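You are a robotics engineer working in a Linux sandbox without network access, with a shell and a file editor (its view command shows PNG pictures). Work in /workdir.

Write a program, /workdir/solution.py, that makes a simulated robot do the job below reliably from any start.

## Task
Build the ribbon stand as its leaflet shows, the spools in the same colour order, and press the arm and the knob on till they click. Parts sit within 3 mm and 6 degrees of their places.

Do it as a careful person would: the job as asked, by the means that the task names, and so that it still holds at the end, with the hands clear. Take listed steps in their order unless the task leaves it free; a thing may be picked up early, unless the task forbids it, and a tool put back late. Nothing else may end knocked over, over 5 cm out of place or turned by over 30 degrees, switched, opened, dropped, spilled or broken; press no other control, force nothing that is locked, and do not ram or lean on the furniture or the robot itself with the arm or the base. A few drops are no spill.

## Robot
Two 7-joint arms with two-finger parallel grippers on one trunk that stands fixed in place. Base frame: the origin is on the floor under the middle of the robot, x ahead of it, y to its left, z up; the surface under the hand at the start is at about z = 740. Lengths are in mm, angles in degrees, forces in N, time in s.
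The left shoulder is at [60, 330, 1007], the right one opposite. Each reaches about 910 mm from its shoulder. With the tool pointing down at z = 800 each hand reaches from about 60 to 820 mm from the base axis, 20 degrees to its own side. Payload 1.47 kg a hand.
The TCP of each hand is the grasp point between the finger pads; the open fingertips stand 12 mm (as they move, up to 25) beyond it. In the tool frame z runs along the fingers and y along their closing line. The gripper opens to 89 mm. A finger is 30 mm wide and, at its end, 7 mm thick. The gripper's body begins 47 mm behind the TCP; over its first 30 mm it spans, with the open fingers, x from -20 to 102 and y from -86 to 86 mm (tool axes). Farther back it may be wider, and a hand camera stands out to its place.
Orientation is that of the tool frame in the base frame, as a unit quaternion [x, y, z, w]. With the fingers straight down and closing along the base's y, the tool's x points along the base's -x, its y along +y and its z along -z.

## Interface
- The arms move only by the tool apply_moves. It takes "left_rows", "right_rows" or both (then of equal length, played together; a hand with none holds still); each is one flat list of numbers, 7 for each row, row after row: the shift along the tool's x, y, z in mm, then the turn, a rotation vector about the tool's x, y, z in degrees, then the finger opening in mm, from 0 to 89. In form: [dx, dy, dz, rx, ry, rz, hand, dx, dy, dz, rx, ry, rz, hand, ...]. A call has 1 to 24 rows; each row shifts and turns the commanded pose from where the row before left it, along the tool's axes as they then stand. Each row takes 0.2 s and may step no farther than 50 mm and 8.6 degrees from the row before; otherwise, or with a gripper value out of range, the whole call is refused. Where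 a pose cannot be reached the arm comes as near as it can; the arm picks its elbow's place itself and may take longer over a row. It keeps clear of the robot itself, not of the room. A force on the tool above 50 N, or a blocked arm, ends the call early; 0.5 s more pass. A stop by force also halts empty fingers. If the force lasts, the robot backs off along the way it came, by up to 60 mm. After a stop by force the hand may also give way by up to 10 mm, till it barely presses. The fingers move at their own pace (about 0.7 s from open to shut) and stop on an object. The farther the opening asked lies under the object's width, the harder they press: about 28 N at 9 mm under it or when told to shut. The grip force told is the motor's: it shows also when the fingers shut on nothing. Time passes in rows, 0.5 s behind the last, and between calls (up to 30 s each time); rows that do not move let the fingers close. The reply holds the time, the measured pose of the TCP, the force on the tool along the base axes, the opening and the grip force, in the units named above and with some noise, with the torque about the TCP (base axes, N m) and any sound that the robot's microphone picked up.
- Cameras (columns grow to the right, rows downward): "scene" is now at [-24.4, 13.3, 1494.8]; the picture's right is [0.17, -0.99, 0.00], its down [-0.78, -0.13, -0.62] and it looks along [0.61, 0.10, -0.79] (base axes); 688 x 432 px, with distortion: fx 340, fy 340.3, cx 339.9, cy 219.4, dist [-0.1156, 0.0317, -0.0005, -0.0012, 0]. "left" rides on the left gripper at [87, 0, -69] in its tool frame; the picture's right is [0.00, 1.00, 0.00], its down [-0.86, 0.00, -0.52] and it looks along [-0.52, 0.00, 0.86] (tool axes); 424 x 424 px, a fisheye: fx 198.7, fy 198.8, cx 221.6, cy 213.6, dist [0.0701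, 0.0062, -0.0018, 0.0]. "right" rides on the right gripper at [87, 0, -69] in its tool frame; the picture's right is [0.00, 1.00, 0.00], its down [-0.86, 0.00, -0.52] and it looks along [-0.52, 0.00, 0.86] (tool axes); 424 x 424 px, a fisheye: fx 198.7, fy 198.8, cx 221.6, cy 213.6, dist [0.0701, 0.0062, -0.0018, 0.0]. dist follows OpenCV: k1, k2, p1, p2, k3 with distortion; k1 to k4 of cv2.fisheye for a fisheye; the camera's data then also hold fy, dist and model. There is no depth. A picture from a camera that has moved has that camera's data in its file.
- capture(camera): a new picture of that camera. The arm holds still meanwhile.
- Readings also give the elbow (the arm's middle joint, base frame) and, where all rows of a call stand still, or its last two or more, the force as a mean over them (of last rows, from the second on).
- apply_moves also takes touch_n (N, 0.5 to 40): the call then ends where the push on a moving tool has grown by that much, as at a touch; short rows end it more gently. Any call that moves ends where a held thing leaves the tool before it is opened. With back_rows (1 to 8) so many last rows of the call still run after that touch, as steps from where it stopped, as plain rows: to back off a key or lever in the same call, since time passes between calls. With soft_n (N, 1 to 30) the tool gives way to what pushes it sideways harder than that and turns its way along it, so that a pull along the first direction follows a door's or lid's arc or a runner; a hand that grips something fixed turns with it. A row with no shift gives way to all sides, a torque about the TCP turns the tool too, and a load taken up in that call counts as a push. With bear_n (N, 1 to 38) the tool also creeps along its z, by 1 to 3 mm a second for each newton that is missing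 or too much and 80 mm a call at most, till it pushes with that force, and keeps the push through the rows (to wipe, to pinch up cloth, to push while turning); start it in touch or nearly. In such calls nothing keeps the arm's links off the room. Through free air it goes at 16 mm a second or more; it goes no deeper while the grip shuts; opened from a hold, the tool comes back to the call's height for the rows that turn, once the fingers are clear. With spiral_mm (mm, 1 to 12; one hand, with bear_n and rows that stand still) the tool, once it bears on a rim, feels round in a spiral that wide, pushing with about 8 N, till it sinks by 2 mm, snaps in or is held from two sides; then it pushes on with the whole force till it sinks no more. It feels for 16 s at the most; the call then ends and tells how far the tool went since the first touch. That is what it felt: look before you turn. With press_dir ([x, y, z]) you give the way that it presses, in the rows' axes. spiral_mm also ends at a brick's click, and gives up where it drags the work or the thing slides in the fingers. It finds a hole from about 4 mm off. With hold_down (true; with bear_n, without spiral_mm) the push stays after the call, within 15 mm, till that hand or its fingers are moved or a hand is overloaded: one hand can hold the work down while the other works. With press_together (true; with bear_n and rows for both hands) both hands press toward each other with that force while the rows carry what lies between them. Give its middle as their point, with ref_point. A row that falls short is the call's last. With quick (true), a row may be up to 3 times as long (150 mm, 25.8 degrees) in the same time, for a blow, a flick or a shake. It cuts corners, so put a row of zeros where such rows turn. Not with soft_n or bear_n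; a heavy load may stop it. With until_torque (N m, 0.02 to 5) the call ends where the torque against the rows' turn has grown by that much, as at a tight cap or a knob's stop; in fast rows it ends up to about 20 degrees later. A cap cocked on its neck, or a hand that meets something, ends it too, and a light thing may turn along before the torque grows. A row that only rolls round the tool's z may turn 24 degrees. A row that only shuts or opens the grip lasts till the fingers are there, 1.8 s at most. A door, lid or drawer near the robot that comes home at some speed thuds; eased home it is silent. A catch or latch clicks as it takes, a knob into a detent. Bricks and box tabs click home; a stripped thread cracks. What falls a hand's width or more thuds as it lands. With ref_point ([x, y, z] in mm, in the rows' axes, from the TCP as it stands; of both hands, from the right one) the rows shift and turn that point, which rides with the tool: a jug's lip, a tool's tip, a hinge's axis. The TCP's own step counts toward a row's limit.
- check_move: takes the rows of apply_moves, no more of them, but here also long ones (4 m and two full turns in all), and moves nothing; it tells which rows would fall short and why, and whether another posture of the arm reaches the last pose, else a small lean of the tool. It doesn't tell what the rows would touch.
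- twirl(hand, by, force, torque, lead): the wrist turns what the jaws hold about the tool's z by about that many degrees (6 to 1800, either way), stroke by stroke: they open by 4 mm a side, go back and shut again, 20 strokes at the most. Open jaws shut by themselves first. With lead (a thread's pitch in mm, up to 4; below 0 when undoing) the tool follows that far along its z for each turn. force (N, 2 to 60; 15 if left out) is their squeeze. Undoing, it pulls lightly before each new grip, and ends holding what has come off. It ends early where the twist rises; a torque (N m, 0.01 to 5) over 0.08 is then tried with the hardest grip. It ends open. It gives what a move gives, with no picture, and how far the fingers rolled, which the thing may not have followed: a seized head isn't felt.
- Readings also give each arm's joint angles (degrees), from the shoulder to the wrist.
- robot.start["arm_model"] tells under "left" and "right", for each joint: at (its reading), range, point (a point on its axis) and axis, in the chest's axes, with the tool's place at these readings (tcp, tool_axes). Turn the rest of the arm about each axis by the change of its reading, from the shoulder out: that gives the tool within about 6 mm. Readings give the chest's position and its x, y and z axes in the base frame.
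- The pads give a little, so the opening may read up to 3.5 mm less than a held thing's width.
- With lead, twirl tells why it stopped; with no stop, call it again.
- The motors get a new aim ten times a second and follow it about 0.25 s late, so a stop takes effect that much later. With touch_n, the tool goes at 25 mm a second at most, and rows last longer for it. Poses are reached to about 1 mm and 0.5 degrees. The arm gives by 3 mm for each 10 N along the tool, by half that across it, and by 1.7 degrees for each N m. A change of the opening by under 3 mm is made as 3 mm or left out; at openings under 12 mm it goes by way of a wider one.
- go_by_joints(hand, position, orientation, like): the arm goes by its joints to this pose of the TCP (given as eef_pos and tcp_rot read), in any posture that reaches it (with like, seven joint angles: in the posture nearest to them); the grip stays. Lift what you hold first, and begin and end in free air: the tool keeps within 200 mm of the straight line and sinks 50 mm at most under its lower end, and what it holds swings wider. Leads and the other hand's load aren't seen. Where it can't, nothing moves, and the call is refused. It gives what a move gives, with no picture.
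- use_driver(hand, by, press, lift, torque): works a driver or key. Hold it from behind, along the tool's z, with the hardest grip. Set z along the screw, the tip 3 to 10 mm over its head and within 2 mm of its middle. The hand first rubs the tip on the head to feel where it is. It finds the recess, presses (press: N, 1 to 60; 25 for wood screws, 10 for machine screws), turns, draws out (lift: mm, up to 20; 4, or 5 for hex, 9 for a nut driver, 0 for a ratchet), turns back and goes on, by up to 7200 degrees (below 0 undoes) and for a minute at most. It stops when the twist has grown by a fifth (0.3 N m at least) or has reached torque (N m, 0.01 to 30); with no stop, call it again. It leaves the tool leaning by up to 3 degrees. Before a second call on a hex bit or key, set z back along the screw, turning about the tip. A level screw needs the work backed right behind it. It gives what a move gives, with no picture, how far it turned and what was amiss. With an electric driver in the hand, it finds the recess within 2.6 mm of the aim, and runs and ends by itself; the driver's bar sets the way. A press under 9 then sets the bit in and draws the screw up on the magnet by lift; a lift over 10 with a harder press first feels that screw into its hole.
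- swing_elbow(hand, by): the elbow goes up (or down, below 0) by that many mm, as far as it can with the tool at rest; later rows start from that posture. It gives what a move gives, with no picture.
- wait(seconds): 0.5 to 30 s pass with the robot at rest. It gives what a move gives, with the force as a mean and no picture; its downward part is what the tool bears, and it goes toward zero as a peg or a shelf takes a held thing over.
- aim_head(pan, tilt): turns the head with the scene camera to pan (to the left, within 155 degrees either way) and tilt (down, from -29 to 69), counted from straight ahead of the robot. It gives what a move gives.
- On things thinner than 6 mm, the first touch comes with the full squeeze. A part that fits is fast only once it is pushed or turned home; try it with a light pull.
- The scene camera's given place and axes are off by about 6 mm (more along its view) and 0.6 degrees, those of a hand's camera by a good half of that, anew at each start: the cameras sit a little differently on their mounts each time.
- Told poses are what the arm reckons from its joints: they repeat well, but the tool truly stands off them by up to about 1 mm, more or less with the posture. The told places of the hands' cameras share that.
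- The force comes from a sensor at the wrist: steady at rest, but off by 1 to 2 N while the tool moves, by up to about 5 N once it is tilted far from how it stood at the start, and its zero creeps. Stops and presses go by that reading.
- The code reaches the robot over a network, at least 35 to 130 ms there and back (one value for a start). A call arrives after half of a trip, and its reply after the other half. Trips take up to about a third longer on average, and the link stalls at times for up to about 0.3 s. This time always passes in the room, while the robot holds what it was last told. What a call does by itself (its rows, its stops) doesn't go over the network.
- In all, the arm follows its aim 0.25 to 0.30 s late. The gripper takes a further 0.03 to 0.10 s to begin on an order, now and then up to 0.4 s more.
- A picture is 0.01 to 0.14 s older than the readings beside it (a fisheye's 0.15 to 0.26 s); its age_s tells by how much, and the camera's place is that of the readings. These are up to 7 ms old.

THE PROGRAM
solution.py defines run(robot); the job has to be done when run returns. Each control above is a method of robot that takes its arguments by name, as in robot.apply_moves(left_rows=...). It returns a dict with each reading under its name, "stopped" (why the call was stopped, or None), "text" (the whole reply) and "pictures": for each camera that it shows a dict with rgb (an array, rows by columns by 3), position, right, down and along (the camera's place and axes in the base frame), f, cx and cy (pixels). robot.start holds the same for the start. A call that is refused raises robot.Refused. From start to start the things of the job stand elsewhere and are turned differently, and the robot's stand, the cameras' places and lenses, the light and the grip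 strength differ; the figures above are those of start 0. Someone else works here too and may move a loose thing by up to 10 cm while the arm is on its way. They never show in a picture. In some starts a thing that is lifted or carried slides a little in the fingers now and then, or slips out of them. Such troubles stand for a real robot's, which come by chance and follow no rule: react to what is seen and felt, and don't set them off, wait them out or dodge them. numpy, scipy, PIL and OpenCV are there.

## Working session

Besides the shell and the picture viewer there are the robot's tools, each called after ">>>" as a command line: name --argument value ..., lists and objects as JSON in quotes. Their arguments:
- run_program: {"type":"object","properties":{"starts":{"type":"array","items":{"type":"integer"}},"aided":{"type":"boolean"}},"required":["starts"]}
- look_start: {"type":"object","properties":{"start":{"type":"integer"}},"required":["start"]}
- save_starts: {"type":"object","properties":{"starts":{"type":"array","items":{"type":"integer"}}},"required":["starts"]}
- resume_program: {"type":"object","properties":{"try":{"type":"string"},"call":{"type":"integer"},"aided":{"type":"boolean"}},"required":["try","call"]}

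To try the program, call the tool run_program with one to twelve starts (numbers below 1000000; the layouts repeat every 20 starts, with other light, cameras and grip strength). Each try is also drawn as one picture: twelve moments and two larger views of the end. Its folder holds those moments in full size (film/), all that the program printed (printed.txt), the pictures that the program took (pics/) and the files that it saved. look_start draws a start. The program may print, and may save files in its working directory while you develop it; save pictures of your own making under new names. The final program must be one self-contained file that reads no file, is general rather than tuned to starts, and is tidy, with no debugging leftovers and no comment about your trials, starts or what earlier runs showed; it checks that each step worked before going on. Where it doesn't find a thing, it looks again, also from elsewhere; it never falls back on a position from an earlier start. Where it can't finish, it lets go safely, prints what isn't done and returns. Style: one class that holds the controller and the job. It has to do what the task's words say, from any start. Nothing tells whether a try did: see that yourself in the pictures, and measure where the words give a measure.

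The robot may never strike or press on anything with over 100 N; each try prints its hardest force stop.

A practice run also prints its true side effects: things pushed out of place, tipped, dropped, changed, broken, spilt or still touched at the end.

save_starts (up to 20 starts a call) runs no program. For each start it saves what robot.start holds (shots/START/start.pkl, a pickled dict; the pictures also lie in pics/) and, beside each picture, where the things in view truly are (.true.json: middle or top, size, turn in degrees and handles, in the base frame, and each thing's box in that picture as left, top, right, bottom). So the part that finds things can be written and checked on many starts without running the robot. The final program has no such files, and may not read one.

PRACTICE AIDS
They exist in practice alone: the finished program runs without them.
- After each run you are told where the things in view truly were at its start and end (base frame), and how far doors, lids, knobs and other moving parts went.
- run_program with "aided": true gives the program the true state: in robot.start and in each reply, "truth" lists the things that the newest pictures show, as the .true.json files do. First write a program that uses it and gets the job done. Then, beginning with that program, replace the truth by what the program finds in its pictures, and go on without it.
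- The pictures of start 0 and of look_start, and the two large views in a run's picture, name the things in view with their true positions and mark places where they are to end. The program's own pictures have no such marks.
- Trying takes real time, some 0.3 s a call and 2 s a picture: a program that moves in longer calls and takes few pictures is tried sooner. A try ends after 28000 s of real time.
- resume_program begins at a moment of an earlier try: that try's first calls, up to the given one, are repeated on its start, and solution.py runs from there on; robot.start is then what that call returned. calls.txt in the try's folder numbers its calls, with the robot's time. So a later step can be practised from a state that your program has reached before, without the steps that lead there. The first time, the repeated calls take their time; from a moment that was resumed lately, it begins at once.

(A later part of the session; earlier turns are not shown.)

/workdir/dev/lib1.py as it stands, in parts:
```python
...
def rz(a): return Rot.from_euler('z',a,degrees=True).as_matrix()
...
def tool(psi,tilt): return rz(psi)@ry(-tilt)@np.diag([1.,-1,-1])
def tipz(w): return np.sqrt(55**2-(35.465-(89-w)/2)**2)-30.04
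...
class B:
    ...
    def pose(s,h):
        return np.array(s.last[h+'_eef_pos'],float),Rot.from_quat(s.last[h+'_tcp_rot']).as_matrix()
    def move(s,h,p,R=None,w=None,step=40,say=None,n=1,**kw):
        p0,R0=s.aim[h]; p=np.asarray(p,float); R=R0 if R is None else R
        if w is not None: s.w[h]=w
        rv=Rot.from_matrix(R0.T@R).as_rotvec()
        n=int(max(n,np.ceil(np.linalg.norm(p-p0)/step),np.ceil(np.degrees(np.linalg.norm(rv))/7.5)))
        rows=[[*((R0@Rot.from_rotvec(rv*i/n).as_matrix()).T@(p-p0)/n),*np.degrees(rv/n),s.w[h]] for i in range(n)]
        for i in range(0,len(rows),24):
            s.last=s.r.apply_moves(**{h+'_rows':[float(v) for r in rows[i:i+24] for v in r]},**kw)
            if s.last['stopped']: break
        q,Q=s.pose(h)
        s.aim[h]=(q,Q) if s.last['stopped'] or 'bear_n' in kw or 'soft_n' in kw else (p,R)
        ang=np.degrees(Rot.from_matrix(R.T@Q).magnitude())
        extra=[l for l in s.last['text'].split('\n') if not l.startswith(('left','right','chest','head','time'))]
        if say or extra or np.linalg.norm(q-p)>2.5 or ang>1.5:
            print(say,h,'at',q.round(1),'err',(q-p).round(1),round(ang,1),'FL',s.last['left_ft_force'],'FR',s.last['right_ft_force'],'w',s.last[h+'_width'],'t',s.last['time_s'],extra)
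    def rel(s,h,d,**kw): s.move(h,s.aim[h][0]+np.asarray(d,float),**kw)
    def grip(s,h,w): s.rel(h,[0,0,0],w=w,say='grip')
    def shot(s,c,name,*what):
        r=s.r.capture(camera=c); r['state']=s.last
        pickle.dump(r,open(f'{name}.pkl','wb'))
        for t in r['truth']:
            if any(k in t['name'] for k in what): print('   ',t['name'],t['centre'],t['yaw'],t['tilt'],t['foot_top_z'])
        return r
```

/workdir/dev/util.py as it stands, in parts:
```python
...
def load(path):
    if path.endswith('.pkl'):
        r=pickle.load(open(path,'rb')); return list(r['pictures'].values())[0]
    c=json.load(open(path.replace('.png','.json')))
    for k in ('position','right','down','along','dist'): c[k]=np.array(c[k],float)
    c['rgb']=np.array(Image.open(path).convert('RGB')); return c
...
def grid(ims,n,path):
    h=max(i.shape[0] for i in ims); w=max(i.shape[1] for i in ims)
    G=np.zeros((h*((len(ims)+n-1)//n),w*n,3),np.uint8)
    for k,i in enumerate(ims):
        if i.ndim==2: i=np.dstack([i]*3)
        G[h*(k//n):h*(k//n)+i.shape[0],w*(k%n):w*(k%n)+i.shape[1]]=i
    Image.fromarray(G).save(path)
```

>>> resume_program --try "005_start1" --call 42 --aided true

```text
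start 1: the program ran to its end; ended at 100 s after 20 calls; force stops 0; side effects: none; picture: runs/006_start1/film.png
truly, at the start (base frame, mm): ribbon stand plinth middle [534.0, 88.0, 754.0], turned -87.0 degrees; ribbon stand upright middle [497.0, 229.0, 751.0], turned 178.0 degrees; satin ribbon spool middle [409.0, 445.0, 750.0], turned 59.0 degrees; satin ribbon spool middle [531.0, 353.0, 750.0], turned 35.0 degrees; satin ribbon spool middle [508.0, 455.0, 750.0], turned 94.0 degrees; satin ribbon spool middle [321.0, 213.0, 750.0], turned 91.0 degrees; satin ribbon spool middle [379.0, 340.0, 750.0], turned 40.0 degrees; ribbon stand arm middle [315.0, 84.0, 760.0], turned -1.0 degrees; ribbon stand knob middle [382.0, 118.0, 750.0], turned 57.0 degrees; dowel rest middle [316.0, 78.0, 750.0], turned -90.0 degrees; ribbon stand leaflet middle [715.0, 227.0, 873.0], turned -92.0 degrees; pressure cup middle [382.0, -155.0, 747.0], turned -90.0 degrees; waxer thumb nut middle [382.0, -235.0, 747.0], turned -90.0 degrees
truly, at the end (base frame, mm): ribbon stand plinth middle [482.0, 52.0, 754.0], turned 93.0 degrees; ribbon stand upright middle [485.0, -14.0, 803.0], turned 96.0 degrees; satin ribbon spool middle [409.0, 445.0, 750.0], turned 59.0 degrees; satin ribbon spool middle [508.0, 455.0, 750.0], turned 94.0 degrees; satin ribbon spool middle [321.0, 213.0, 750.0], turned 91.0 degrees; satin ribbon spool middle [379.0, 340.0, 750.0], turned 40.0 degrees; ribbon stand arm middle [315.0, 84.0, 760.0], turned -1.0 degrees; ribbon stand knob middle [382.0, 118.0, 750.0], turned 57.0 degrees; dowel rest middle [316.0, 78.0, 750.0], turned -90.0 degrees; pressure cup middle [382.0, -155.0, 747.0], turned -90.0 degrees; ribbon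 stand leaflet middle [715.0, 227.0, 873.0], turned -92.0 degrees; scrap tray middle [392.0, -445.0, 753.0], turned -90.0 degrees; worn wax ring middle [382.0, -315.0, 748.0], turned -90.0 degrees; waxer thumb nut middle [382.0, -235.0, 747.0], turned -90.0 degrees; new wax ring middle [492.0, -385.0, 748.0], turned -90.0 degrees; yarn waxer leaflet middle [721.0, -295.0, 873.0], turned -90.0 degrees
0.0, 'tilt': 0, 'foot_top_z': [740.0, 761.0]}, {'name': 'waxer thumb nut', 'centre': [382.0, -235.0, 747.0], 'size': [26.0, 25.0, 15.0], 'yaw': -90.0, 'tilt': 0, 'foot_top_z': [740.0, 755.0]}, {'name': 'scrap tray', 'centre': [392.0, -445.0, 753.0], 'size': [100.0, 80.0, 26.0], 'yaw': -90.0, 'tilt': 0, 'foot_top_z': [740.0, 766.0]}, {'name': 'worn wax ring', 'centre': [382.0, -315.0, 748.0], 'size': [38.0, 36.0, 16.0], 'yaw': -90.0, 'tilt': 0, 'foot_top_z': [740.0, 756.0]}, {'name': 'new wax ring', 'centre': [492.0, -385.0, 748.0], 'size': [38.0, 36.0, 16.0], 'yaw': -90.0, 'tilt': 0, 'foot_top_z': [740.0, 756.0]}, {'name': 'ribbon stand leaflet', 'centre': [715.0, 227.0, 873.0], 'size': [420.0, 193.0, 265.0], 'yaw': -92.0, 'tilt': 0, 'foot_top_z': [740.0, 1005.0]}], 'pictures': {}}
grip left at [524.4 227.2 767.3] err [ 0.8 -0.9 -1.2] 0.3 FL [-0.3, 0.3, 0.0] FR [-0.2, -0.2, -0.1] w 43.9 t 67.8 []
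    ribbon stand upright [497.0, 229.0, 871.0] 178.0 0 [860.0, 882.0]
hover left at [483.3   2.6 875.3] err [ 0.6  0.2 -0.1] 0.1 FL [0.2, -0.2, -0.9] FR [-0.2, -0.2, 0.0] w 43.9 t 75.2 []
    ribbon stand plinth [481.0, 51.0, 754.0] 93.0 0 [740.0, 768.0]
    ribbon stand upright [485.0, -14.0, 848.0] -19.0 90 [793.0, 903.0]
[12.5, 20.7, 3.9, 129.8, 98.7, 66.4, -150.0]
near left at [483.7   2.1 853.9] err [ 1.  -0.3 -0.5] 0.3 FL [0.9, 0.4, -1.1] FR [-0.2, -0.3, 0.0] w 43.9 t 76.2 []
down left at [482.9   2.1 830.6] err [ 0.2 -0.3  2.2] 0.4 FL [0.5, -0.3, 0.1] FR [-0.4, -0.2, 0.1] w 43.9 t 79.5 ["stopped in row 13 (left hand): the force on the tool changed by as much as was asked; the commanded pose now lies on the row's line, as far along as the tool got"]
    ribbon stand plinth [481.0, 51.0, 754.0] 93.0 0 [740.0, 768.0]
    ribbon stand upright [484.0, -14.0, 803.0] -40.0 90 [748.0, 858.0]
spiral left at [483.5   0.  829.5] err [ 0.6 -2.1 -1.1] 0.5 FL [3.0, 2.4, 5.1] FR [-0.2, -0.2, 0.0] w 43.9 t 96.8 ['the left tool went since the first touch: [0.2, -1.6, -0.9]']
    ribbon stand plinth [482.0, 52.0, 754.0] 93.0 0 [740.0, 768.0]
    ribbon stand upright [485.0, -15.0, 803.0] 81.0 88 [748.0, 859.0]
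grip left at [483.4   0.  829.4] err [-0.1  0.  -0.1] 0.0 FL [0.6, -0.1, -0.3] FR [-0.4, -0.2, 0.0] w 61.6 t 98.4 []
None left at [477.4  55.8 841.7] err [-3.1 -2.1 -3.3] 0.6 FL [0.3, 0.0, -0.2] FR [-0.3, -0.1, -0.1] w 61.6 t 99.4 []
    ribbon stand plinth [482.0, 52.0, 754.0] 93.0 0 [740.0, 768.0]
    ribbon stand upright [485.0, -14.0, 803.0] 96.0 90 [748.0, 858.0]
```

```bash
cd /workdir; head -c 900 runs/006_start1/printed.txt; echo; tail -3 runs/006_start1/calls.txt; cat dev/lib1.py > solution.py; cat >> solution.py <<'EOF'
def run(robot):
    b=B(robot)
    b.rel('left',[0,60,100])
    b.move('left',[400,200,930],tool(-91,0))
    d=rz(89.5)[:,0]; end=np.array([315,84,760.])+68*d
    R=tool(-90.5,0); p=end-d*56; p[2]=749+25
    b.move('left',p+Z*60,R,30); b.shot('left','a0')
    b.move('left',p,R,step=15); b.grip('left',0)
    p,R=b.pose('left'); et=R.T@(end-p); et[1]=0
    b.rel('left',Z*80,step=20); b.shot('left','a1','arm')
    a=rz(93)[:,0]; hole=np.array([485,-14,836.])+11*a
    b.move('left',[420,230,900],tool(0,0))
    R=tool(93,0)
    b.move('left',hole+a*120-R@et,R,say='hover')
    Q=tool(93,50); q=hole+a*0-Q@[15,0,tipz(44)]
    b.move('right',[420,-300,1000],tool(135,0))
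    b.move('right',q-Q[:,2]*70,Q,62,say='pre'); b.shot('right','a2')
    b.move('right',q,Q,step=15,say='on'); b.grip('right',0); b.shot('right','a3','upright','plinth')
    print(b.last['right_joint angles'])
    b.move('left',hole+a*15-R@et,R,say='hover'); b.shot('left','a4','arm','upright'); b.shot('right','a5'); b.shot('scene','a6')
    print(b.last['left_joint angles'])
EOF
```

```text
{'stopped': None, 'text': 'left hand would fall short: row 1, 2 (row 1: the arm is stretched; short by 101.0 mm and 0.0 degrees; no clear posture reaches the last pose from here)', 'left hand would fall short': 'row 1, 2 (row 1: the arm is stretched; short by 101.0 mm and 0.0 degrees; no clear posture reaches the last pose from here)', 'truth': [{'name': 'ribbon stand plinth', 'centre': [481.0, 51.0, 754.0], 'size': [190.0, 90.0, 28.0], 'yaw': 93.0, 'tilt': 0, 'foot_top_z': [740.0, 768.0]}, {'name': 'ribbon stand upright', 'centre': [497.0, 229.0, 751.0], 'size': [110.0, 44.0, 22.0], 'yaw': 178.0, 'tilt': 0, 'foot_top_z': [740.0, 762.0]}, {'name': 'satin ribbon spool', 'centre': [409.0, 445.0, 750.0], 'size': [56.0, 56.0, 20.0], 'yaw': 59.0, 'tilt': 0, 'foot_top_z': [740.0, 760.0]}, {'name': 'satin ribbon spool', 'centre': [531.0, 353.0, 750.0], 'size': [56.0, 56.0, 20.0], 'yaw': 35.0, '
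60 98.4 s apply_moves
61 99.4 s apply_moves
62 99.5 s capture
```

>>> resume_program --try "006_start1" --call 62 --aided true

```text
start 1: the program ran to its end; ended at 127 s after 21 calls; force stops 0; side effects: ribbon upright is still touched; ribbon arm is still touched; picture: runs/007_start1/film.png
truly, at the start (base frame, mm): ribbon stand plinth middle [534.0, 88.0, 754.0], turned -87.0 degrees; ribbon stand upright middle [497.0, 229.0, 751.0], turned 178.0 degrees; satin ribbon spool middle [409.0, 445.0, 750.0], turned 59.0 degrees; satin ribbon spool middle [531.0, 353.0, 750.0], turned 35.0 degrees; satin ribbon spool middle [508.0, 455.0, 750.0], turned 94.0 degrees; satin ribbon spool middle [321.0, 213.0, 750.0], turned 91.0 degrees; satin ribbon spool middle [379.0, 340.0, 750.0], turned 40.0 degrees; ribbon stand arm middle [315.0, 84.0, 760.0], turned -1.0 degrees; ribbon stand knob middle [382.0, 118.0, 750.0], turned 57.0 degrees; dowel rest middle [316.0, 78.0, 750.0], turned -90.0 degrees; ribbon stand leaflet middle [715.0, 227.0, 873.0], turned -92.0 degrees; pressure cup middle [382.0, -155.0, 747.0], turned -90.0 degrees; waxer thumb nut middle [382.0, -235.0, 747.0], turned -90.0 degrees
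truly, at the end (base frame, mm): ribbon stand plinth middle [482.0, 52.0, 754.0], turned 93.0 degrees; ribbon stand upright middle [485.0, -14.0, 803.0], turned 5.0 degrees; satin ribbon spool middle [409.0, 445.0, 750.0], turned 59.0 degrees; satin ribbon spool middle [531.0, 353.0, 750.0], turned 35.0 degrees; satin ribbon spool middle [508.0, 455.0, 750.0], turned 94.0 degrees; satin ribbon spool middle [321.0, 213.0, 750.0], turned 91.0 degrees; satin ribbon spool middle [379.0, 340.0, 750.0], turned 40.0 degrees; ribbon stand arm middle [479.0, 80.0, 836.0], turned -178.0 degrees; ribbon stand knob middle [382.0, 118.0, 750.0], turned 57.0 degrees; pressure cup middle [382.0, -155.0, 747.0], turned -90.0 degrees; dowel rest middle [315.0, 78.0, 750.0], turned -90.0 degrees; waxer thumb nut middle [382.0, -235.0, 747.0], turned -90.0 degrees; ribbon stand leaflet middle [715.0, 227.0, 873.0], turned -92.0 degrees; worn wax ring middle [382.0, -315.0, 748.0], turned -90.0 degrees; yarn waxer leaflet middle [721.0, -295.0, 873.0], turned -90.0 degrees; new wax ring middle [492.0, -385.0, 748.0], turned -90.0 degrees
grip left at [314.3  95.8 774.8] err [-0.8 -0.2  0.8] 0.2 FL [0.5, 0.3, 0.1] FR [-0.3, -0.3, 0.0] w 11.5 t 109.2 []
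    ribbon stand arm [315.0, 83.0, 840.0] 0.0 90 [829.0, 851.0]
hover left at [475.7 172.9 851.3] err [ 0.5 -0.   0.4] 0.3 FL [0.2, 0.4, -0.5] FR [-0.3, -0.4, 0.0] w 11.5 t 117.1 []
pre right at [488.9 -84.2 884.2] err [ 0.2 -0.1 -0.4] 0.1 FL [0.3, 0.3, -0.4] FR [-0.7, 1.0, -0.7] w 61.9 t 121.7 []
on right at [485.3 -30.2 838.9] err [-0.6  0.4 -0.7] 0.1 FL [0.4, 0.4, -0.3] FR [-0.7, 0.9, -1.0] w 61.9 t 123.5 []
grip right at [485.6 -30.5 839.2] err [-0.3  0.1 -0.4] 0.1 FL [0.4, 0.3, -0.5] FR [-0.6, 0.8, -0.8] w 43.9 t 125.3 []
    ribbon stand plinth [482.0, 52.0, 754.0] 93.0 0 [740.0, 768.0]
    ribbon stand upright [485.0, -14.0, 803.0] 2.0 90 [748.0, 858.0]
[39.8, 19.1, -20.9, 126.1, 79.9, 54.6, -133.7]
hover left at [480.4  68.1 850.3] err [-0.3  0.  -0.6] 0.3 FL [0.6, 0.3, -0.4] FR [-0.6, 0.9, -1.0] w 11.5 t 126.6 []
    ribbon stand upright [485.0, -14.0, 803.0] 5.0 90 [748.0, 858.0]
    ribbon stand arm [480.0, 80.0, 835.0] -179.0 90 [824.0, 847.0]
[-8.4, 18.1, 42.3, 120.0, -16.5, 47.8, 136.7]
```

```bash
cd /workdir; cat > dev/show.py <<'EOF'
import sys,glob; sys.path.insert(0,'/workdir/dev')
from util import *
d=glob.glob(f'/workdir/runs/{int(sys.argv[1]):03d}_*')[0]+'/'
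ims=[]
for n in sys.argv[2:]:
    f=glob.glob(d+f'pics/{int(n):03d}_*.png')[0] if n.isdigit() else d+n+'.pkl'
    im=load(f)['rgb'].copy()
    if im.shape[1]>500: im=im[:424,132:556].copy()
    cv2.putText(im,n,(3,16),0,0.55,(255,255,0),1); ims.append(im)
grid(ims,min(len(ims),3 if len(ims)<=9 and len(ims)!=4 and len(ims)!=8 else 4),'/workdir/v/a.png')
EOF
python3 dev/show.py 7 a1 a2 a3 a4 a5 a6; tail -1 runs/007_start1/calls.txt
```

```text
83 126.9 s capture
```

View /workdir/v/a.png

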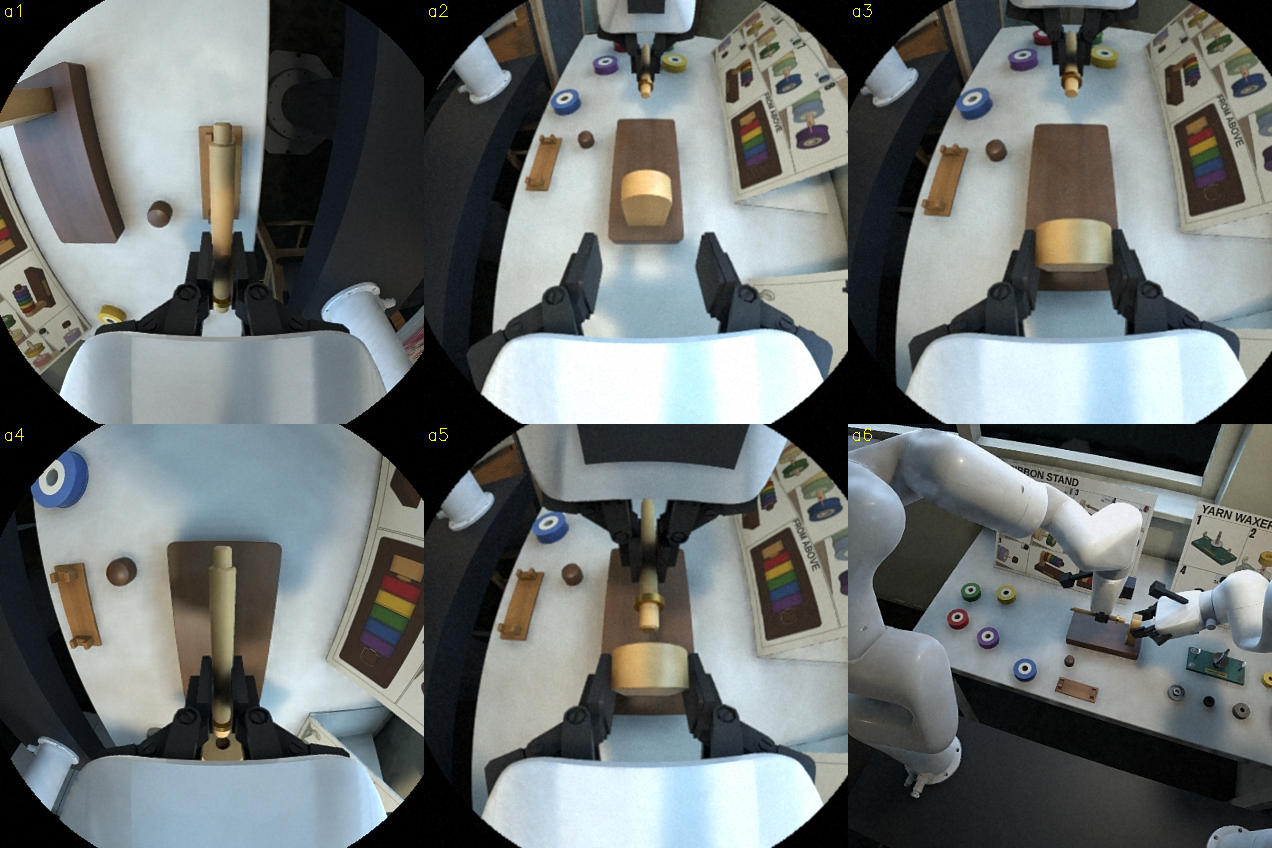

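```bash
cd /workdir; sed -i "s/extra=\[l for l in/extra=[l[:75] if 'as much as was asked' in l else l for l in/" dev/lib1.py; cat dev/lib1.py > solution.py; cat >> solution.py <<'EOF'
import io,contextlib
def run(robot):
    b=B(robot)
    a=rz(93)[:,0]; s=rz(93)[:,1]; p0,R=b.aim['left']
    for u,v in [(0,0),(1,0),(2,0),(3,0),(-1,0),(-2,0),(-3,0),(0,1),(0,2),(0,3),(0,-1),(0,-2),(0,-3)]:
        with contextlib.redirect_stdout(io.StringIO()):
            b.move('left',p0-a*10+s*u+Z*v,R); b.aim['left']=b.pose('left')
            e0=b.pose('left')[0]-p0
            b.move('left',p0-a*22+s*u+Z*v,R,step=1.5,touch_n=3)
            b.rel('left',[0,0,0],n=3)
        e=b.pose('left')[0]-p0
        print(u,v,'from',round(e0@s,1),round(e0[2],1),'to',round(e@s,1),round(e[2],1),'depth',round(-e@a-15,1),b.last['left_ft_force'],b.last['right_ft_force'])
        b.rel('left',a*12); b.aim['left']=b.pose('left')
    b.move('left',p0-a*12+s*2.5+Z*2,R)
    b.rel('left',[0,0,0],n=2,bear_n=8,spiral_mm=5,press_dir=list(R.T@-a),say='spiral')
    for k in range(30):
        e=b.pose('left')[0]-p0
        print(round(-e@a-15,1),round(e@s,1),round(e[2],1),b.last['right_eef_pos'],b.last['left_ft_force'],b.last['right_ft_force'][1])
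        if b.last['left_ft_force'][1]>38: break
        b.rel('left',-a*1.5)
    b.shot('left','a4','arm','upright'); b.shot('right','a5')
    while b.last['left_ft_force'][1]>3: b.rel('left',a*2)
    b.grip('left',40); b.rel('left',Z*70); b.shot('left','a6','arm','upright','plinth'); b.shot('right','a7')
EOF
```

```text
(no output)
```

>>> resume_program --try "007_start1" --call 83 --aided true

```text
start 1: the program ran to its end; ended at 259 s after 110 calls; force stops 0; side effects: ribbon upright is still touched; picture: runs/008_start1/film.png
truly, at the start (base frame, mm): ribbon stand plinth middle [534.0, 88.0, 754.0], turned -87.0 degrees; ribbon stand upright middle [497.0, 229.0, 751.0], turned 178.0 degrees; satin ribbon spool middle [409.0, 445.0, 750.0], turned 59.0 degrees; satin ribbon spool middle [531.0, 353.0, 750.0], turned 35.0 degrees; satin ribbon spool middle [508.0, 455.0, 750.0], turned 94.0 degrees; satin ribbon spool middle [321.0, 213.0, 750.0], turned 91.0 degrees; satin ribbon spool middle [379.0, 340.0, 750.0], turned 40.0 degrees; ribbon stand arm middle [315.0, 84.0, 760.0], turned -1.0 degrees; ribbon stand knob middle [382.0, 118.0, 750.0], turned 57.0 degrees; dowel rest middle [316.0, 78.0, 750.0], turned -90.0 degrees; ribbon stand leaflet middle [715.0, 227.0, 873.0], turned -92.0 degrees; pressure cup middle [382.0, -155.0, 747.0], turned -90.0 degrees; waxer thumb nut middle [382.0, -235.0, 747.0], turned -90.0 degrees
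truly, at the end (base frame, mm): ribbon stand plinth middle [482.0, 51.0, 770.0], turned 93.0 degrees; ribbon stand upright middle [487.0, -24.0, 806.0], turned 94.0 degrees; satin ribbon spool middle [409.0, 445.0, 750.0], turned 59.0 degrees; satin ribbon spool middle [531.0, 353.0, 750.0], turned 35.0 degrees; satin ribbon spool middle [508.0, 455.0, 750.0], turned 94.0 degrees; satin ribbon spool middle [321.0, 213.0, 750.0], turned 91.0 degrees; satin ribbon spool middle [379.0, 340.0, 750.0], turned 40.0 degrees; ribbon stand arm middle [473.0, 59.0, 794.0], turned 145.0 degrees; ribbon stand knob middle [382.0, 118.0, 750.0], turned 57.0 degrees; pressure cup middle [382.0, -155.0, 747.0], turned -90.0 degrees; dowel rest middle [315.0, 78.0, 750.0], turned -90.0 degrees; waxer thumb nut middle [382.0, -235.0, 747.0], turned -90.0 degrees; worn wax ring middle [382.0, -315.0, 748.0], turned -90.0 degrees; ribbon stand leaflet middle [715.0, 227.0, 873.0], turned -92.0 degrees; yarn waxer leaflet middle [721.0, -295.0, 873.0], turned -90.0 degrees; new wax ring middle [492.0, -385.0, 748.0], turned -90.0 degrees
, -1.3] FR [-9.7, -27.0, 3.4] w 12.1 t 242.0 []
None left at [482.5  11.4 851.4] err [ 2.   8.5 -5.6] 1.0 FL [7.8, 24.7, -1.6] FR [-9.0, -25.8, 2.9] w 12.1 t 242.8 []
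None left at [482.3  12.6 851.3] err [ 1.9  7.7 -5.7] 1.0 FL [8.3, 23.6, -2.0] FR [-9.2, -24.7, 2.9] w 12.1 t 243.6 []
None left at [481.9  13.7 851.1] err [ 1.6  6.9 -5.9] 1.0 FL [8.3, 21.8, -2.3] FR [-8.8, -23.0, 2.2] w 12.1 t 244.4 []
None left at [481.2  15.7 851.4] err [ 1.   6.9 -5.6] 0.8 FL [8.4, 19.4, -4.0] FR [-9.2, -20.4, 1.8] w 12.1 t 245.3 []
None left at [480.9  16.7 851.2] err [ 0.8  5.9 -5.8] 1.0 FL [8.9, 18.1, -3.4] FR [-8.9, -19.3, 1.9] w 12.1 t 246.1 []
None left at [480.6  18.5 851.4] err [ 0.6  5.7 -5.6] 0.7 FL [9.1, 17.2, -4.7] FR [-9.6, -17.2, 1.8] w 12.1 t 246.9 []
None left at [480.   18.9 851.3] err [ 0.1  4.1 -5.7] 0.8 FL [9.1, 16.0, -4.2] FR [-9.3, -16.1, 1.6] w 12.1 t 247.8 []
None left at [479.9  20.1 851.3] err [ 0.1  3.3 -5.7] 0.7 FL [8.8, 15.0, -4.5] FR [-9.0, -14.5, 1.1] w 12.1 t 248.6 []
None left at [479.7  21.6 851.2] err [-0.   2.8 -5.8] 0.7 FL [8.7, 13.2, -4.5] FR [-9.2, -13.1, 1.1] w 12.1 t 249.4 []
None left at [479.1  22.2 851.4] err [-0.5  1.4 -5.6] 0.7 FL [8.7, 12.4, -4.9] FR [-9.1, -12.1, 1.1] w 12.1 t 250.2 []
None left at [478.9  23.1 851.5] err [-0.6  0.3 -5.5] 0.8 FL [8.4, 11.4, -4.4] FR [-8.9, -10.9, 1.1] w 12.1 t 251.1 []
None left at [478.   24.6 853. ] err [-1.4 -0.2 -4. ] 1.0 FL [7.2, 9.7, -3.1] FR [-8.4, -9.9, 0.9] w 11.5 t 251.9 []
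None left at [477.1  25.3 853.7] err [-2.2 -1.5 -3.3] 1.0 FL [3.8, 10.8, 1.3] FR [-5.9, -8.5, -0.2] w 11.5 t 252.7 []
None left at [475.7  25.7 854.2] err [-3.5 -3.1 -2.8] 1.3 FL [2.9, 7.9, 0.6] FR [-3.8, -6.6, -0.9] w 11.5 t 253.6 []
None left at [475.2  26.2 854. ] err [-3.9 -4.6 -3. ] 1.6 FL [2.2, 5.9, 0.7] FR [-3.8, -5.6, -0.8] w 11.5 t 254.4 []
None left at [474.4  27.2 854.5] err [-4.6 -5.6 -2.5] 1.9 FL [1.4, 3.8, 0.6] FR [-2.4, -3.8, -0.7] w 11.5 t 255.2 []
None left at [473.8  28.  854.6] err [-5.1 -6.8 -2.4] 1.8 FL [1.3, 3.0, 0.1] FR [-2.5, -2.5, -0.7] w 11.5 t 256.0 []
grip left at [473.1  28.1 854.3] err [-5.8 -6.7 -2.7] 1.9 FL [1.1, 2.6, -0.1] FR [-2.0, -2.3, -0.8] w 40.3 t 257.3 []
None left at [472.7  26.8 925.2] err [-6.2 -8.  -1.8] 1.9 FL [-0.2, 0.1, -0.1] FR [-1.6, 0.9, -0.7] w 40.3 t 258.4 []
    ribbon stand plinth [482.0, 51.0, 770.0] 93.0 10 [739.0, 801.0]
    ribbon stand upright [486.0, -24.0, 806.0] 94.0 78 [750.0, 862.0]
    ribbon stand arm [473.0, 59.0, 794.0] 145.0 82 [773.0, 815.0]
```

```bash
cd /workdir; head -16 runs/008_start1/printed.txt; tail -1 runs/008_start1/calls.txt
```

```text
0 0 from -0.5 -0.2 to 0.1 0.1 depth 1.8 [0.5, 0.3, 0.2] [-0.7, 0.8, -0.9]
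1 0 from 1.0 1.0 to 0.0 0.3 depth 2.3 [0.8, 0.2, -0.1] [-0.7, 1.1, -1.0]
2 0 from 2.2 0.0 to 1.8 -0.1 depth 1.3 [0.9, 0.3, -0.5] [-0.5, 0.5, -1.0]
3 0 from 2.4 0.9 to 1.9 0.0 depth 2.3 [0.7, 0.2, -0.8] [-0.7, 0.5, -0.9]
-1 0 from -1.3 0.0 to -1.2 -0.2 depth 4.1 [0.4, 0.3, -0.5] [-0.7, 1.3, -0.9]
-2 0 from -2.3 0.8 to -2.0 -0.7 depth 3.3 [0.3, 0.5, -0.7] [-0.4, 0.4, -0.8]
-3 0 from -3.4 0.6 to -2.8 -0.1 depth 3.8 [0.6, 0.6, -0.6] [-0.7, 0.5, -0.9]
0 1 from 0.2 1.0 to -0.2 0.6 depth 7.2 [1.8, 0.0, -0.3] [-1.9, 0.6, -0.9]
0 2 from -0.1 2.1 to -0.4 2.1 depth 3.9 [0.3, 0.0, -0.1] [-0.7, 0.4, -1.0]
0 3 from -0.2 2.9 to -0.9 3.2 depth 5.0 [0.4, 0.7, -0.4] [-0.9, 0.7, -1.0]
0 -1 from 0.3 -1.2 to -0.4 -1.1 depth 5.4 [0.4, 0.4, -0.2] [-0.8, 0.7, -0.9]
0 -2 from 0.1 -2.3 to -0.0 -2.3 depth 5.6 [0.4, 0.2, -0.2] [-0.9, 1.1, -1.0]
0 -3 from -0.3 -2.2 to -0.1 -3.9 depth 6.3 [0.1, 1.2, -0.3] [-0.5, -0.1, -1.1]
spiral left at [478.5  41.8 857. ] err [ -0.  -14.6   4.5] 2.5 FL [8.8, 10.4, 2.1] FR [-7.9, -8.4, 2.8] w 11.5 t 215.1 ['the left tool went since the first touch: [-1.8, -3.9, 4.3]']
11.6 3.3 6.5 [485.8, -40.3, 839.2] [8.8, 10.4, 2.1] -8.4
11.7 3.4 6.5 [485.9, -40.4, 839.1] [8.8, 12.1, 2.8] -8.5
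193 258.6 s capture
```

```bash
cd /workdir; grep -v '^None' runs/008_start1/printed.txt | sed -n '15,46p' | awk 'NR%2==1'; grep -ci click runs/008_start1/printed.txt; python3 dev/show.py 8 a4 a5 a6; python3 -c "
import pickle
for n in ('007_start1/a4','008_start1/a4'):
    r=pickle.load(open(f'runs/{n}.pkl','rb')); s=r['state']
    print({k:s[k] for k in s if k.endswith(('pos','rot','force','moment'))})
    print([(t['name'],t['centre'],t['yaw'],t['tilt']) for t in r['truth'] if 'ribbon stand' in t['name']])
"
```

```text
11.6 3.3 6.5 [485.8, -40.3, 839.2] [8.8, 10.4, 2.1] -8.4
12.5 3.3 6.0 [485.7, -40.9, 838.9] [7.7, 14.6, 3.3] -9.5
13.8 3.7 4.9 [486.0, -41.7, 839.3] [7.5, 17.1, 3.2] -11.1
15.8 3.2 5.0 [486.1, -43.1, 839.6] [6.4, 19.1, 3.6] -13.4
17.7 3.3 4.2 [485.9, -44.2, 839.5] [6.9, 20.1, 3.2] -15.1
19.5 3.4 3.1 [486.2, -45.5, 839.7] [7.3, 20.6, 2.0] -16.8
22.0 3.3 2.7 [486.1, -46.6, 839.7] [6.7, 22.3, 1.3] -18.9
24.4 3.1 1.8 [486.6, -47.7, 839.9] [7.2, 23.0, 0.7] -20.5
26.3 3.0 2.0 [486.7, -48.6, 840.0] [7.8, 23.6, 0.3] -21.8
29.2 2.7 2.2 [486.8, -49.2, 839.7] [7.3, 23.6, 0.7] -22.6
32.6 2.7 2.5 [487.2, -49.7, 839.4] [7.4, 23.2, 0.5] -22.7
35.2 2.4 2.5 [487.2, -50.9, 839.4] [7.0, 25.2, 1.4] -24.8
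37.0 2.3 2.1 [487.5, -52.1, 839.0] [6.8, 27.0, 1.6] -26.1
39.6 1.8 1.7 [487.9, -53.1, 838.9] [6.2, 27.8, 1.7] -27.5
41.7 1.6 1.6 [488.1, -54.4, 838.6] [6.5, 30.2, 1.2] -29.1
    ribbon stand upright [488.0, -40.0, 807.0] 93.0 73 [751.0, 862.0]
0
{'left_eef_pos': [480.4, 68.1, 850.3], 'left_tcp_rot': [0.689, 0.725, 0.001, -0.002], 'left_ft_force': [0.6, 0.3, -0.4], 'left_moment': [-0.05, 0.07, 0.0], 'left_grip_force': 27.9, 'right_eef_pos': [485.5, -30.4, 839.2], 'right_tcp_rot': [0.623, 0.657, 0.291, -0.307], 'right_ft_force': [-0.6, 0.9, -1.0], 'right_moment': [0.01, -0.05, -0.05], 'right_grip_force': 27.7}
[('ribbon stand plinth', [482.0, 52.0, 754.0], 93.0, 0), ('ribbon stand upright', [485.0, -14.0, 803.0], 5.0, 90), ('ribbon stand arm', [480.0, 80.0, 835.0], -179.0, 90), ('ribbon stand knob', [382.0, 118.0, 750.0], 57.0, 0), ('ribbon stand leaflet', [715.0, 227.0, 873.0], -92.0, 0)]
{'left_eef_pos': [482.6, 9.4, 851.6], 'left_tcp_rot': [0.675, 0.737, -0.013, -0.013], 'left_ft_force': [7.4, 30.6, 0.7], 'left_moment': [-0.96, -0.09, 0.29], 'left_grip_force': 27.5, 'right_eef_pos': [488.5, -54.6, 838.4], 'right_tcp_rot': [0.625, 0.648, 0.299, -0.316], 'right_ft_force': [-10.3, -29.3, 3.7], 'right_moment': [0.98, 0.02, 0.29], 'right_grip_force': 27.5}
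[('ribbon stand plinth', [484.0, 38.0, 777.0], 92.0, 16), ('ribbon stand upright', [488.0, -40.0, 807.0], 93.0, 73), ('ribbon stand arm', [481.0, 25.0, 836.0], -125.0, 99), ('ribbon stand knob', [382.0, 118.0, 750.0], 57.0, 0), ('ribbon stand leaflet', [715.0, 227.0, 873.0], -92.0, 0)]
```

View /workdir/v/a.png

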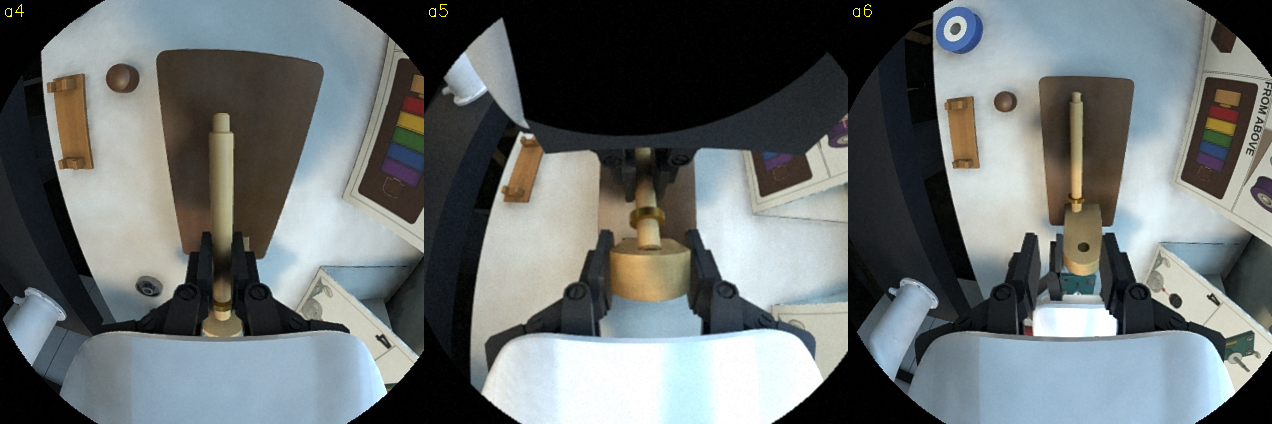

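```bash
cd /workdir
cat dev/lib1.py > solution.py; cat >> solution.py <<'EOF'
import io,contextlib
def run(robot):
    b=B(robot)
    b.rel('left',[0,60,100])
    b.move('left',[400,200,930],tool(-91,0))
    d=rz(89.5)[:,0]; end=np.array([315,84,760.])+68*d
    R=tool(-90.5,-20); c=end-d*72; c[2]=747; p=c-R@[15,0,25]
    b.move('left',p+Z*60,R,30); b.shot('left','a0')
    b.move('left',p,R,step=15); b.grip('left',0)
    p,R=b.pose('left'); et=R.T@(end-p); et[1]=0
    b.rel('left',Z*80,step=20); b.shot('left','a1','arm')
    a=rz(93)[:,0]; s=rz(93)[:,1]; hole=np.array([485,-14,836.])+11*a
    b.move('left',[420,230,900],tool(0,-20))
    R=tool(93,-20)
    b.move('left',hole+a*120-R@et,R,say='hover')
    Q=tool(93,60); q=hole-a*21+Z*2-Q@[15,0,25]
    b.move('right',[420,-300,1000],tool(135,0))
    b.move('right',q-a*50+Z*30,Q,18); b.move('right',q-a*10,Q); b.shot('right','a2')
    b.move('right',q,Q,step=2,say='on'); b.shot('right','a3','upright','plinth')
    p0=hole+a*10-R@et
    b.move('left',p0+a*15,R,say='hover'); b.shot('left','a4','arm','upright'); b.shot('right','a5'); b.shot('scene','a6')
    for u,v in [(0,0),(0,1),(0,-1),(1,0),(-1,0),(1,1),(-1,1),(0,2),(2,0),(-2,0),(0,-2),(0,0),(0,.5)]:
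        with contextlib.redirect_stdout(io.StringIO()):
            b.move('left',p0-a*7+s*u+Z*v,R)
            e0=b.pose('left')[0]-p0
            b.move('left',p0-a*16+s*u+Z*v,R,step=1.5)
        e=b.pose('left')[0]-p0
        print(u,v,'from',round(e0@s,1),round(e0[2],1),'to',round(e@s,1),round(e[2],1),'depth',round(-e@a-10,1),b.last['right_eef_pos'][1],b.last['left_ft_force'],b.last['right_ft_force'])
        b.rel('left',a*12)
    b.shot('left','a7','arm','upright','plinth')
EOF
```

```text
(no output)
```

>>> resume_program --try "006_start1" --call 62 --aided true

```text
start 1: the program ran to its end; ended at 172 s after 61 calls; force stops 0; side effects: ribbon upright is still touched; ribbon arm is still touched; picture: runs/009_start1/film.png
truly, at the start (base frame, mm): ribbon stand plinth middle [534.0, 88.0, 754.0], turned -87.0 degrees; ribbon stand upright middle [497.0, 229.0, 751.0], turned 178.0 degrees; satin ribbon spool middle [409.0, 445.0, 750.0], turned 59.0 degrees; satin ribbon spool middle [531.0, 353.0, 750.0], turned 35.0 degrees; satin ribbon spool middle [508.0, 455.0, 750.0], turned 94.0 degrees; satin ribbon spool middle [321.0, 213.0, 750.0], turned 91.0 degrees; satin ribbon spool middle [379.0, 340.0, 750.0], turned 40.0 degrees; ribbon stand arm middle [315.0, 84.0, 760.0], turned -1.0 degrees; ribbon stand knob middle [382.0, 118.0, 750.0], turned 57.0 degrees; dowel rest middle [316.0, 78.0, 750.0], turned -90.0 degrees; ribbon stand leaflet middle [715.0, 227.0, 873.0], turned -92.0 degrees; pressure cup middle [382.0, -155.0, 747.0], turned -90.0 degrees; waxer thumb nut middle [382.0, -235.0, 747.0], turned -90.0 degrees
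truly, at the end (base frame, mm): ribbon stand plinth middle [482.0, 52.0, 754.0], turned 93.0 degrees; ribbon stand upright middle [485.0, -13.0, 803.0], turned -87.0 degrees; satin ribbon spool middle [409.0, 445.0, 750.0], turned 59.0 degrees; satin ribbon spool middle [531.0, 353.0, 750.0], turned 35.0 degrees; satin ribbon spool middle [508.0, 455.0, 750.0], turned 94.0 degrees; satin ribbon spool middle [321.0, 213.0, 750.0], turned 91.0 degrees; satin ribbon spool middle [379.0, 340.0, 750.0], turned 40.0 degrees; ribbon stand arm middle [480.0, 72.0, 837.0], turned 180.0 degrees; ribbon stand knob middle [382.0, 118.0, 750.0], turned 57.0 degrees; pressure cup middle [382.0, -155.0, 747.0], turned -90.0 degrees; dowel rest middle [315.0, 78.0, 750.0], turned -90.0 degrees; waxer thumb nut middle [382.0, -235.0, 747.0], turned -90.0 degrees; ribbon stand leaflet middle [715.0, 227.0, 873.0], turned -92.0 degrees; worn wax ring middle [382.0, -315.0, 748.0], turned -90.0 degrees; yarn waxer leaflet middle [721.0, -295.0, 873.0], turned -90.0 degrees; new wax ring middle [492.0, -385.0, 748.0], turned -90.0 degrees
grip left at [314.7  86.1 776. ] err [-0.3  0.6  0.4] 0.2 FL [0.2, 0.3, -0.1] FR [-0.3, -0.3, 0.0] w 12.1 t 109.3 []
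    ribbon stand arm [314.0, 83.0, 840.0] 0.0 90 [828.0, 851.0]
hover left at [474.4 182.2 852.8] err [-0.3 -0.4  0.6] 0.4 FL [0.1, 0.1, -0.4] FR [-0.1, -0.4, -0.1] w 12.1 t 117.2 []
on right at [487.2 -53.4 837.4] err [ 0.2 -0.3 -0.1] 0.3 FL [0.6, 0.4, -0.3] FR [-0.5, 0.9, -1.0] w 17.6 t 125.0 []
    ribbon stand plinth [482.0, 52.0, 754.0] 93.0 0 [740.0, 768.0]
    ribbon stand upright [485.0, -13.0, 803.0] -87.0 91 [748.0, 858.0]
hover left at [479.3  87.5 852.8] err [-0.4 -0.2  0.6] 0.3 FL [0.7, 0.1, -0.8] FR [-0.6, 0.6, -1.0] w 12.1 t 126.3 []
    ribbon stand upright [485.0, -13.0, 803.0] -87.0 90 [748.0, 858.0]
    ribbon stand arm [479.0, 90.0, 836.0] -178.0 90 [825.0, 848.0]
0 0 from 0.7 -0.2 to 0.1 0.6 depth 6.1 -53.6 [0.7, 0.4, -0.6] [-0.6, 0.8, -0.9]
0 1 from 0.8 1.5 to 0.4 1.4 depth 6.1 -53.9 [0.4, 0.9, -2.0] [-0.5, -0.7, 0.0]
0 -1 from -0.1 -0.4 to -0.6 0.4 depth 2.5 -56.0 [-0.6, 6.3, 2.3] [-1.2, -3.5, -0.7]
1 0 from 1.4 1.1 to 1.3 0.7 depth 6.0 -53.3 [0.7, 0.1, -0.4] [-0.7, 0.8, -1.1]
-1 0 from -0.7 0.5 to -1.0 0.8 depth 5.8 -53.4 [0.4, 0.3, -1.0] [-0.6, 0.8, -1.2]
1 1 from 0.8 1.8 to 1.6 1.6 depth 5.7 -53.4 [0.7, 0.1, -1.1] [-0.8, 1.0, -1.2]
-1 1 from -0.5 1.9 to 0.1 2.0 depth 5.5 -53.7 [0.5, 0.4, -1.2] [-0.4, 0.3, -0.8]
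0 2 from 0.6 2.9 to -0.3 2.9 depth 2.4 -56.7 [-0.4, 5.8, 1.2] [-1.1, -3.7, -0.7]
2 0 from 2.0 0.8 to 1.7 1.6 depth 2.1 -56.8 [-0.3, 6.4, 1.4] [-1.1, -3.8, -0.9]
-2 0 from -1.6 0.7 to -2.1 1.4 depth 2.2 -56.5 [-1.1, 5.6, 0.9] [-0.3, -3.5, -1.1]
0 -2 from -0.1 -1.0 to -0.4 -0.1 depth 2.3 -56.5 [-0.9, 6.2, 2.0] [-0.6, -3.3, -0.7]
0 0 from 0.5 1.5 to 0.3 0.9 depth 4.9 -53.8 [0.8, 0.2, -1.3] [-0.7, 0.7, -1.1]
0 0.5 from 0.3 2.1 to 0.4 1.1 depth 4.6 -53.8 [0.1, 0.7, -1.1] [-0.5, 0.5, -0.9]
    ribbon stand plinth [482.0, 52.0, 754.0] 93.0 0 [740.0, 768.0]
    ribbon stand upright [485.0, -13.0, 803.0] -87.0 91 [748.0, 858.0]
    ribbon stand arm [480.0, 72.0, 837.0] 180.0 90 [826.0, 849.0]
```

```bash
cd /workdir; python3 dev/show.py 9 a4 a5 a7; grep capture runs/009_start1/calls.txt | tail -5
```

```text
79 125.1 s capture
81 126.4 s capture
82 126.5 s capture
83 126.5 s capture
123 172.1 s capture
```

View /workdir/v/a.png

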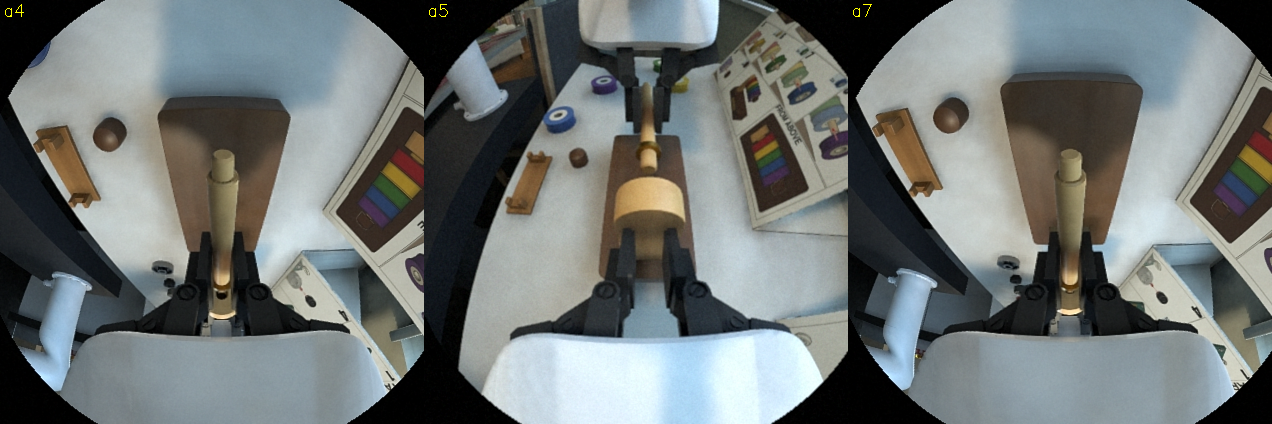

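```bash
cd /workdir; cat dev/lib1.py > solution.py; cat >> solution.py <<'EOF'
import io,contextlib
def run(robot):
    b=B(robot)
    a=rz(93)[:,0]; s=rz(93)[:,1]; p0,R=b.aim['left']
    def quiet(f,*k,**kw):
        with contextlib.redirect_stdout(io.StringIO()): f(*k,**kw)
    def log(p0):
        e=b.pose('left')[0]-p0
        print(round(-e@a,1),round(e@s,1),round(e[2],1),b.last['right_eef_pos'][1:],b.last['left_ft_force'],b.last['right_ft_force'][1],{k:v for k,v in b.last.items() if not k.startswith(('left','right','chest','head','time','text','truth','pictures','stopped'))} or '')
    for k in range(24):
        quiet(b.rel,'left',-a*3,step=1.5); log(p0)
        if b.last['left_ft_force'][1]>36 or 'click' in b.last['text']: break
    b.shot('left','a4','arm','upright'); b.shot('right','a5')
    while b.last['left_ft_force'][1]>3: quiet(b.rel,'left',a*max(1.5,b.last['left_ft_force'][1]*.5),step=2); log(p0)
    b.grip('left',40); b.aim['left']=b.pose('left'); b.rel('left',Z*60+a*40); b.shot('left','a6','arm','upright','plinth'); b.shot('right','a7')
    R=tool(30,49); c=np.array([409,445,742.]); p=c-R@[-15,0,tipz(56)]
    b.move('left',[420,350,930],tool(60,10))
    b.move('left',p+Z*50,R,76); b.shot('left','s0')
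    b.move('left',p,R,step=15); b.grip('left',0); b.shot('left','s1')
    p,R=b.pose('left'); print(R.T@(c-2*Z-p))
    b.rel('left',Z*80,step=20)
    b.move('left',[470,200,850],tool(93,-41),say='hover'); b.shot('left','s2','spool','arm'); b.shot('right','s3'); b.shot('scene','s4'); print(b.last['left_joint angles'])
EOF
```

```text
(no output)
```

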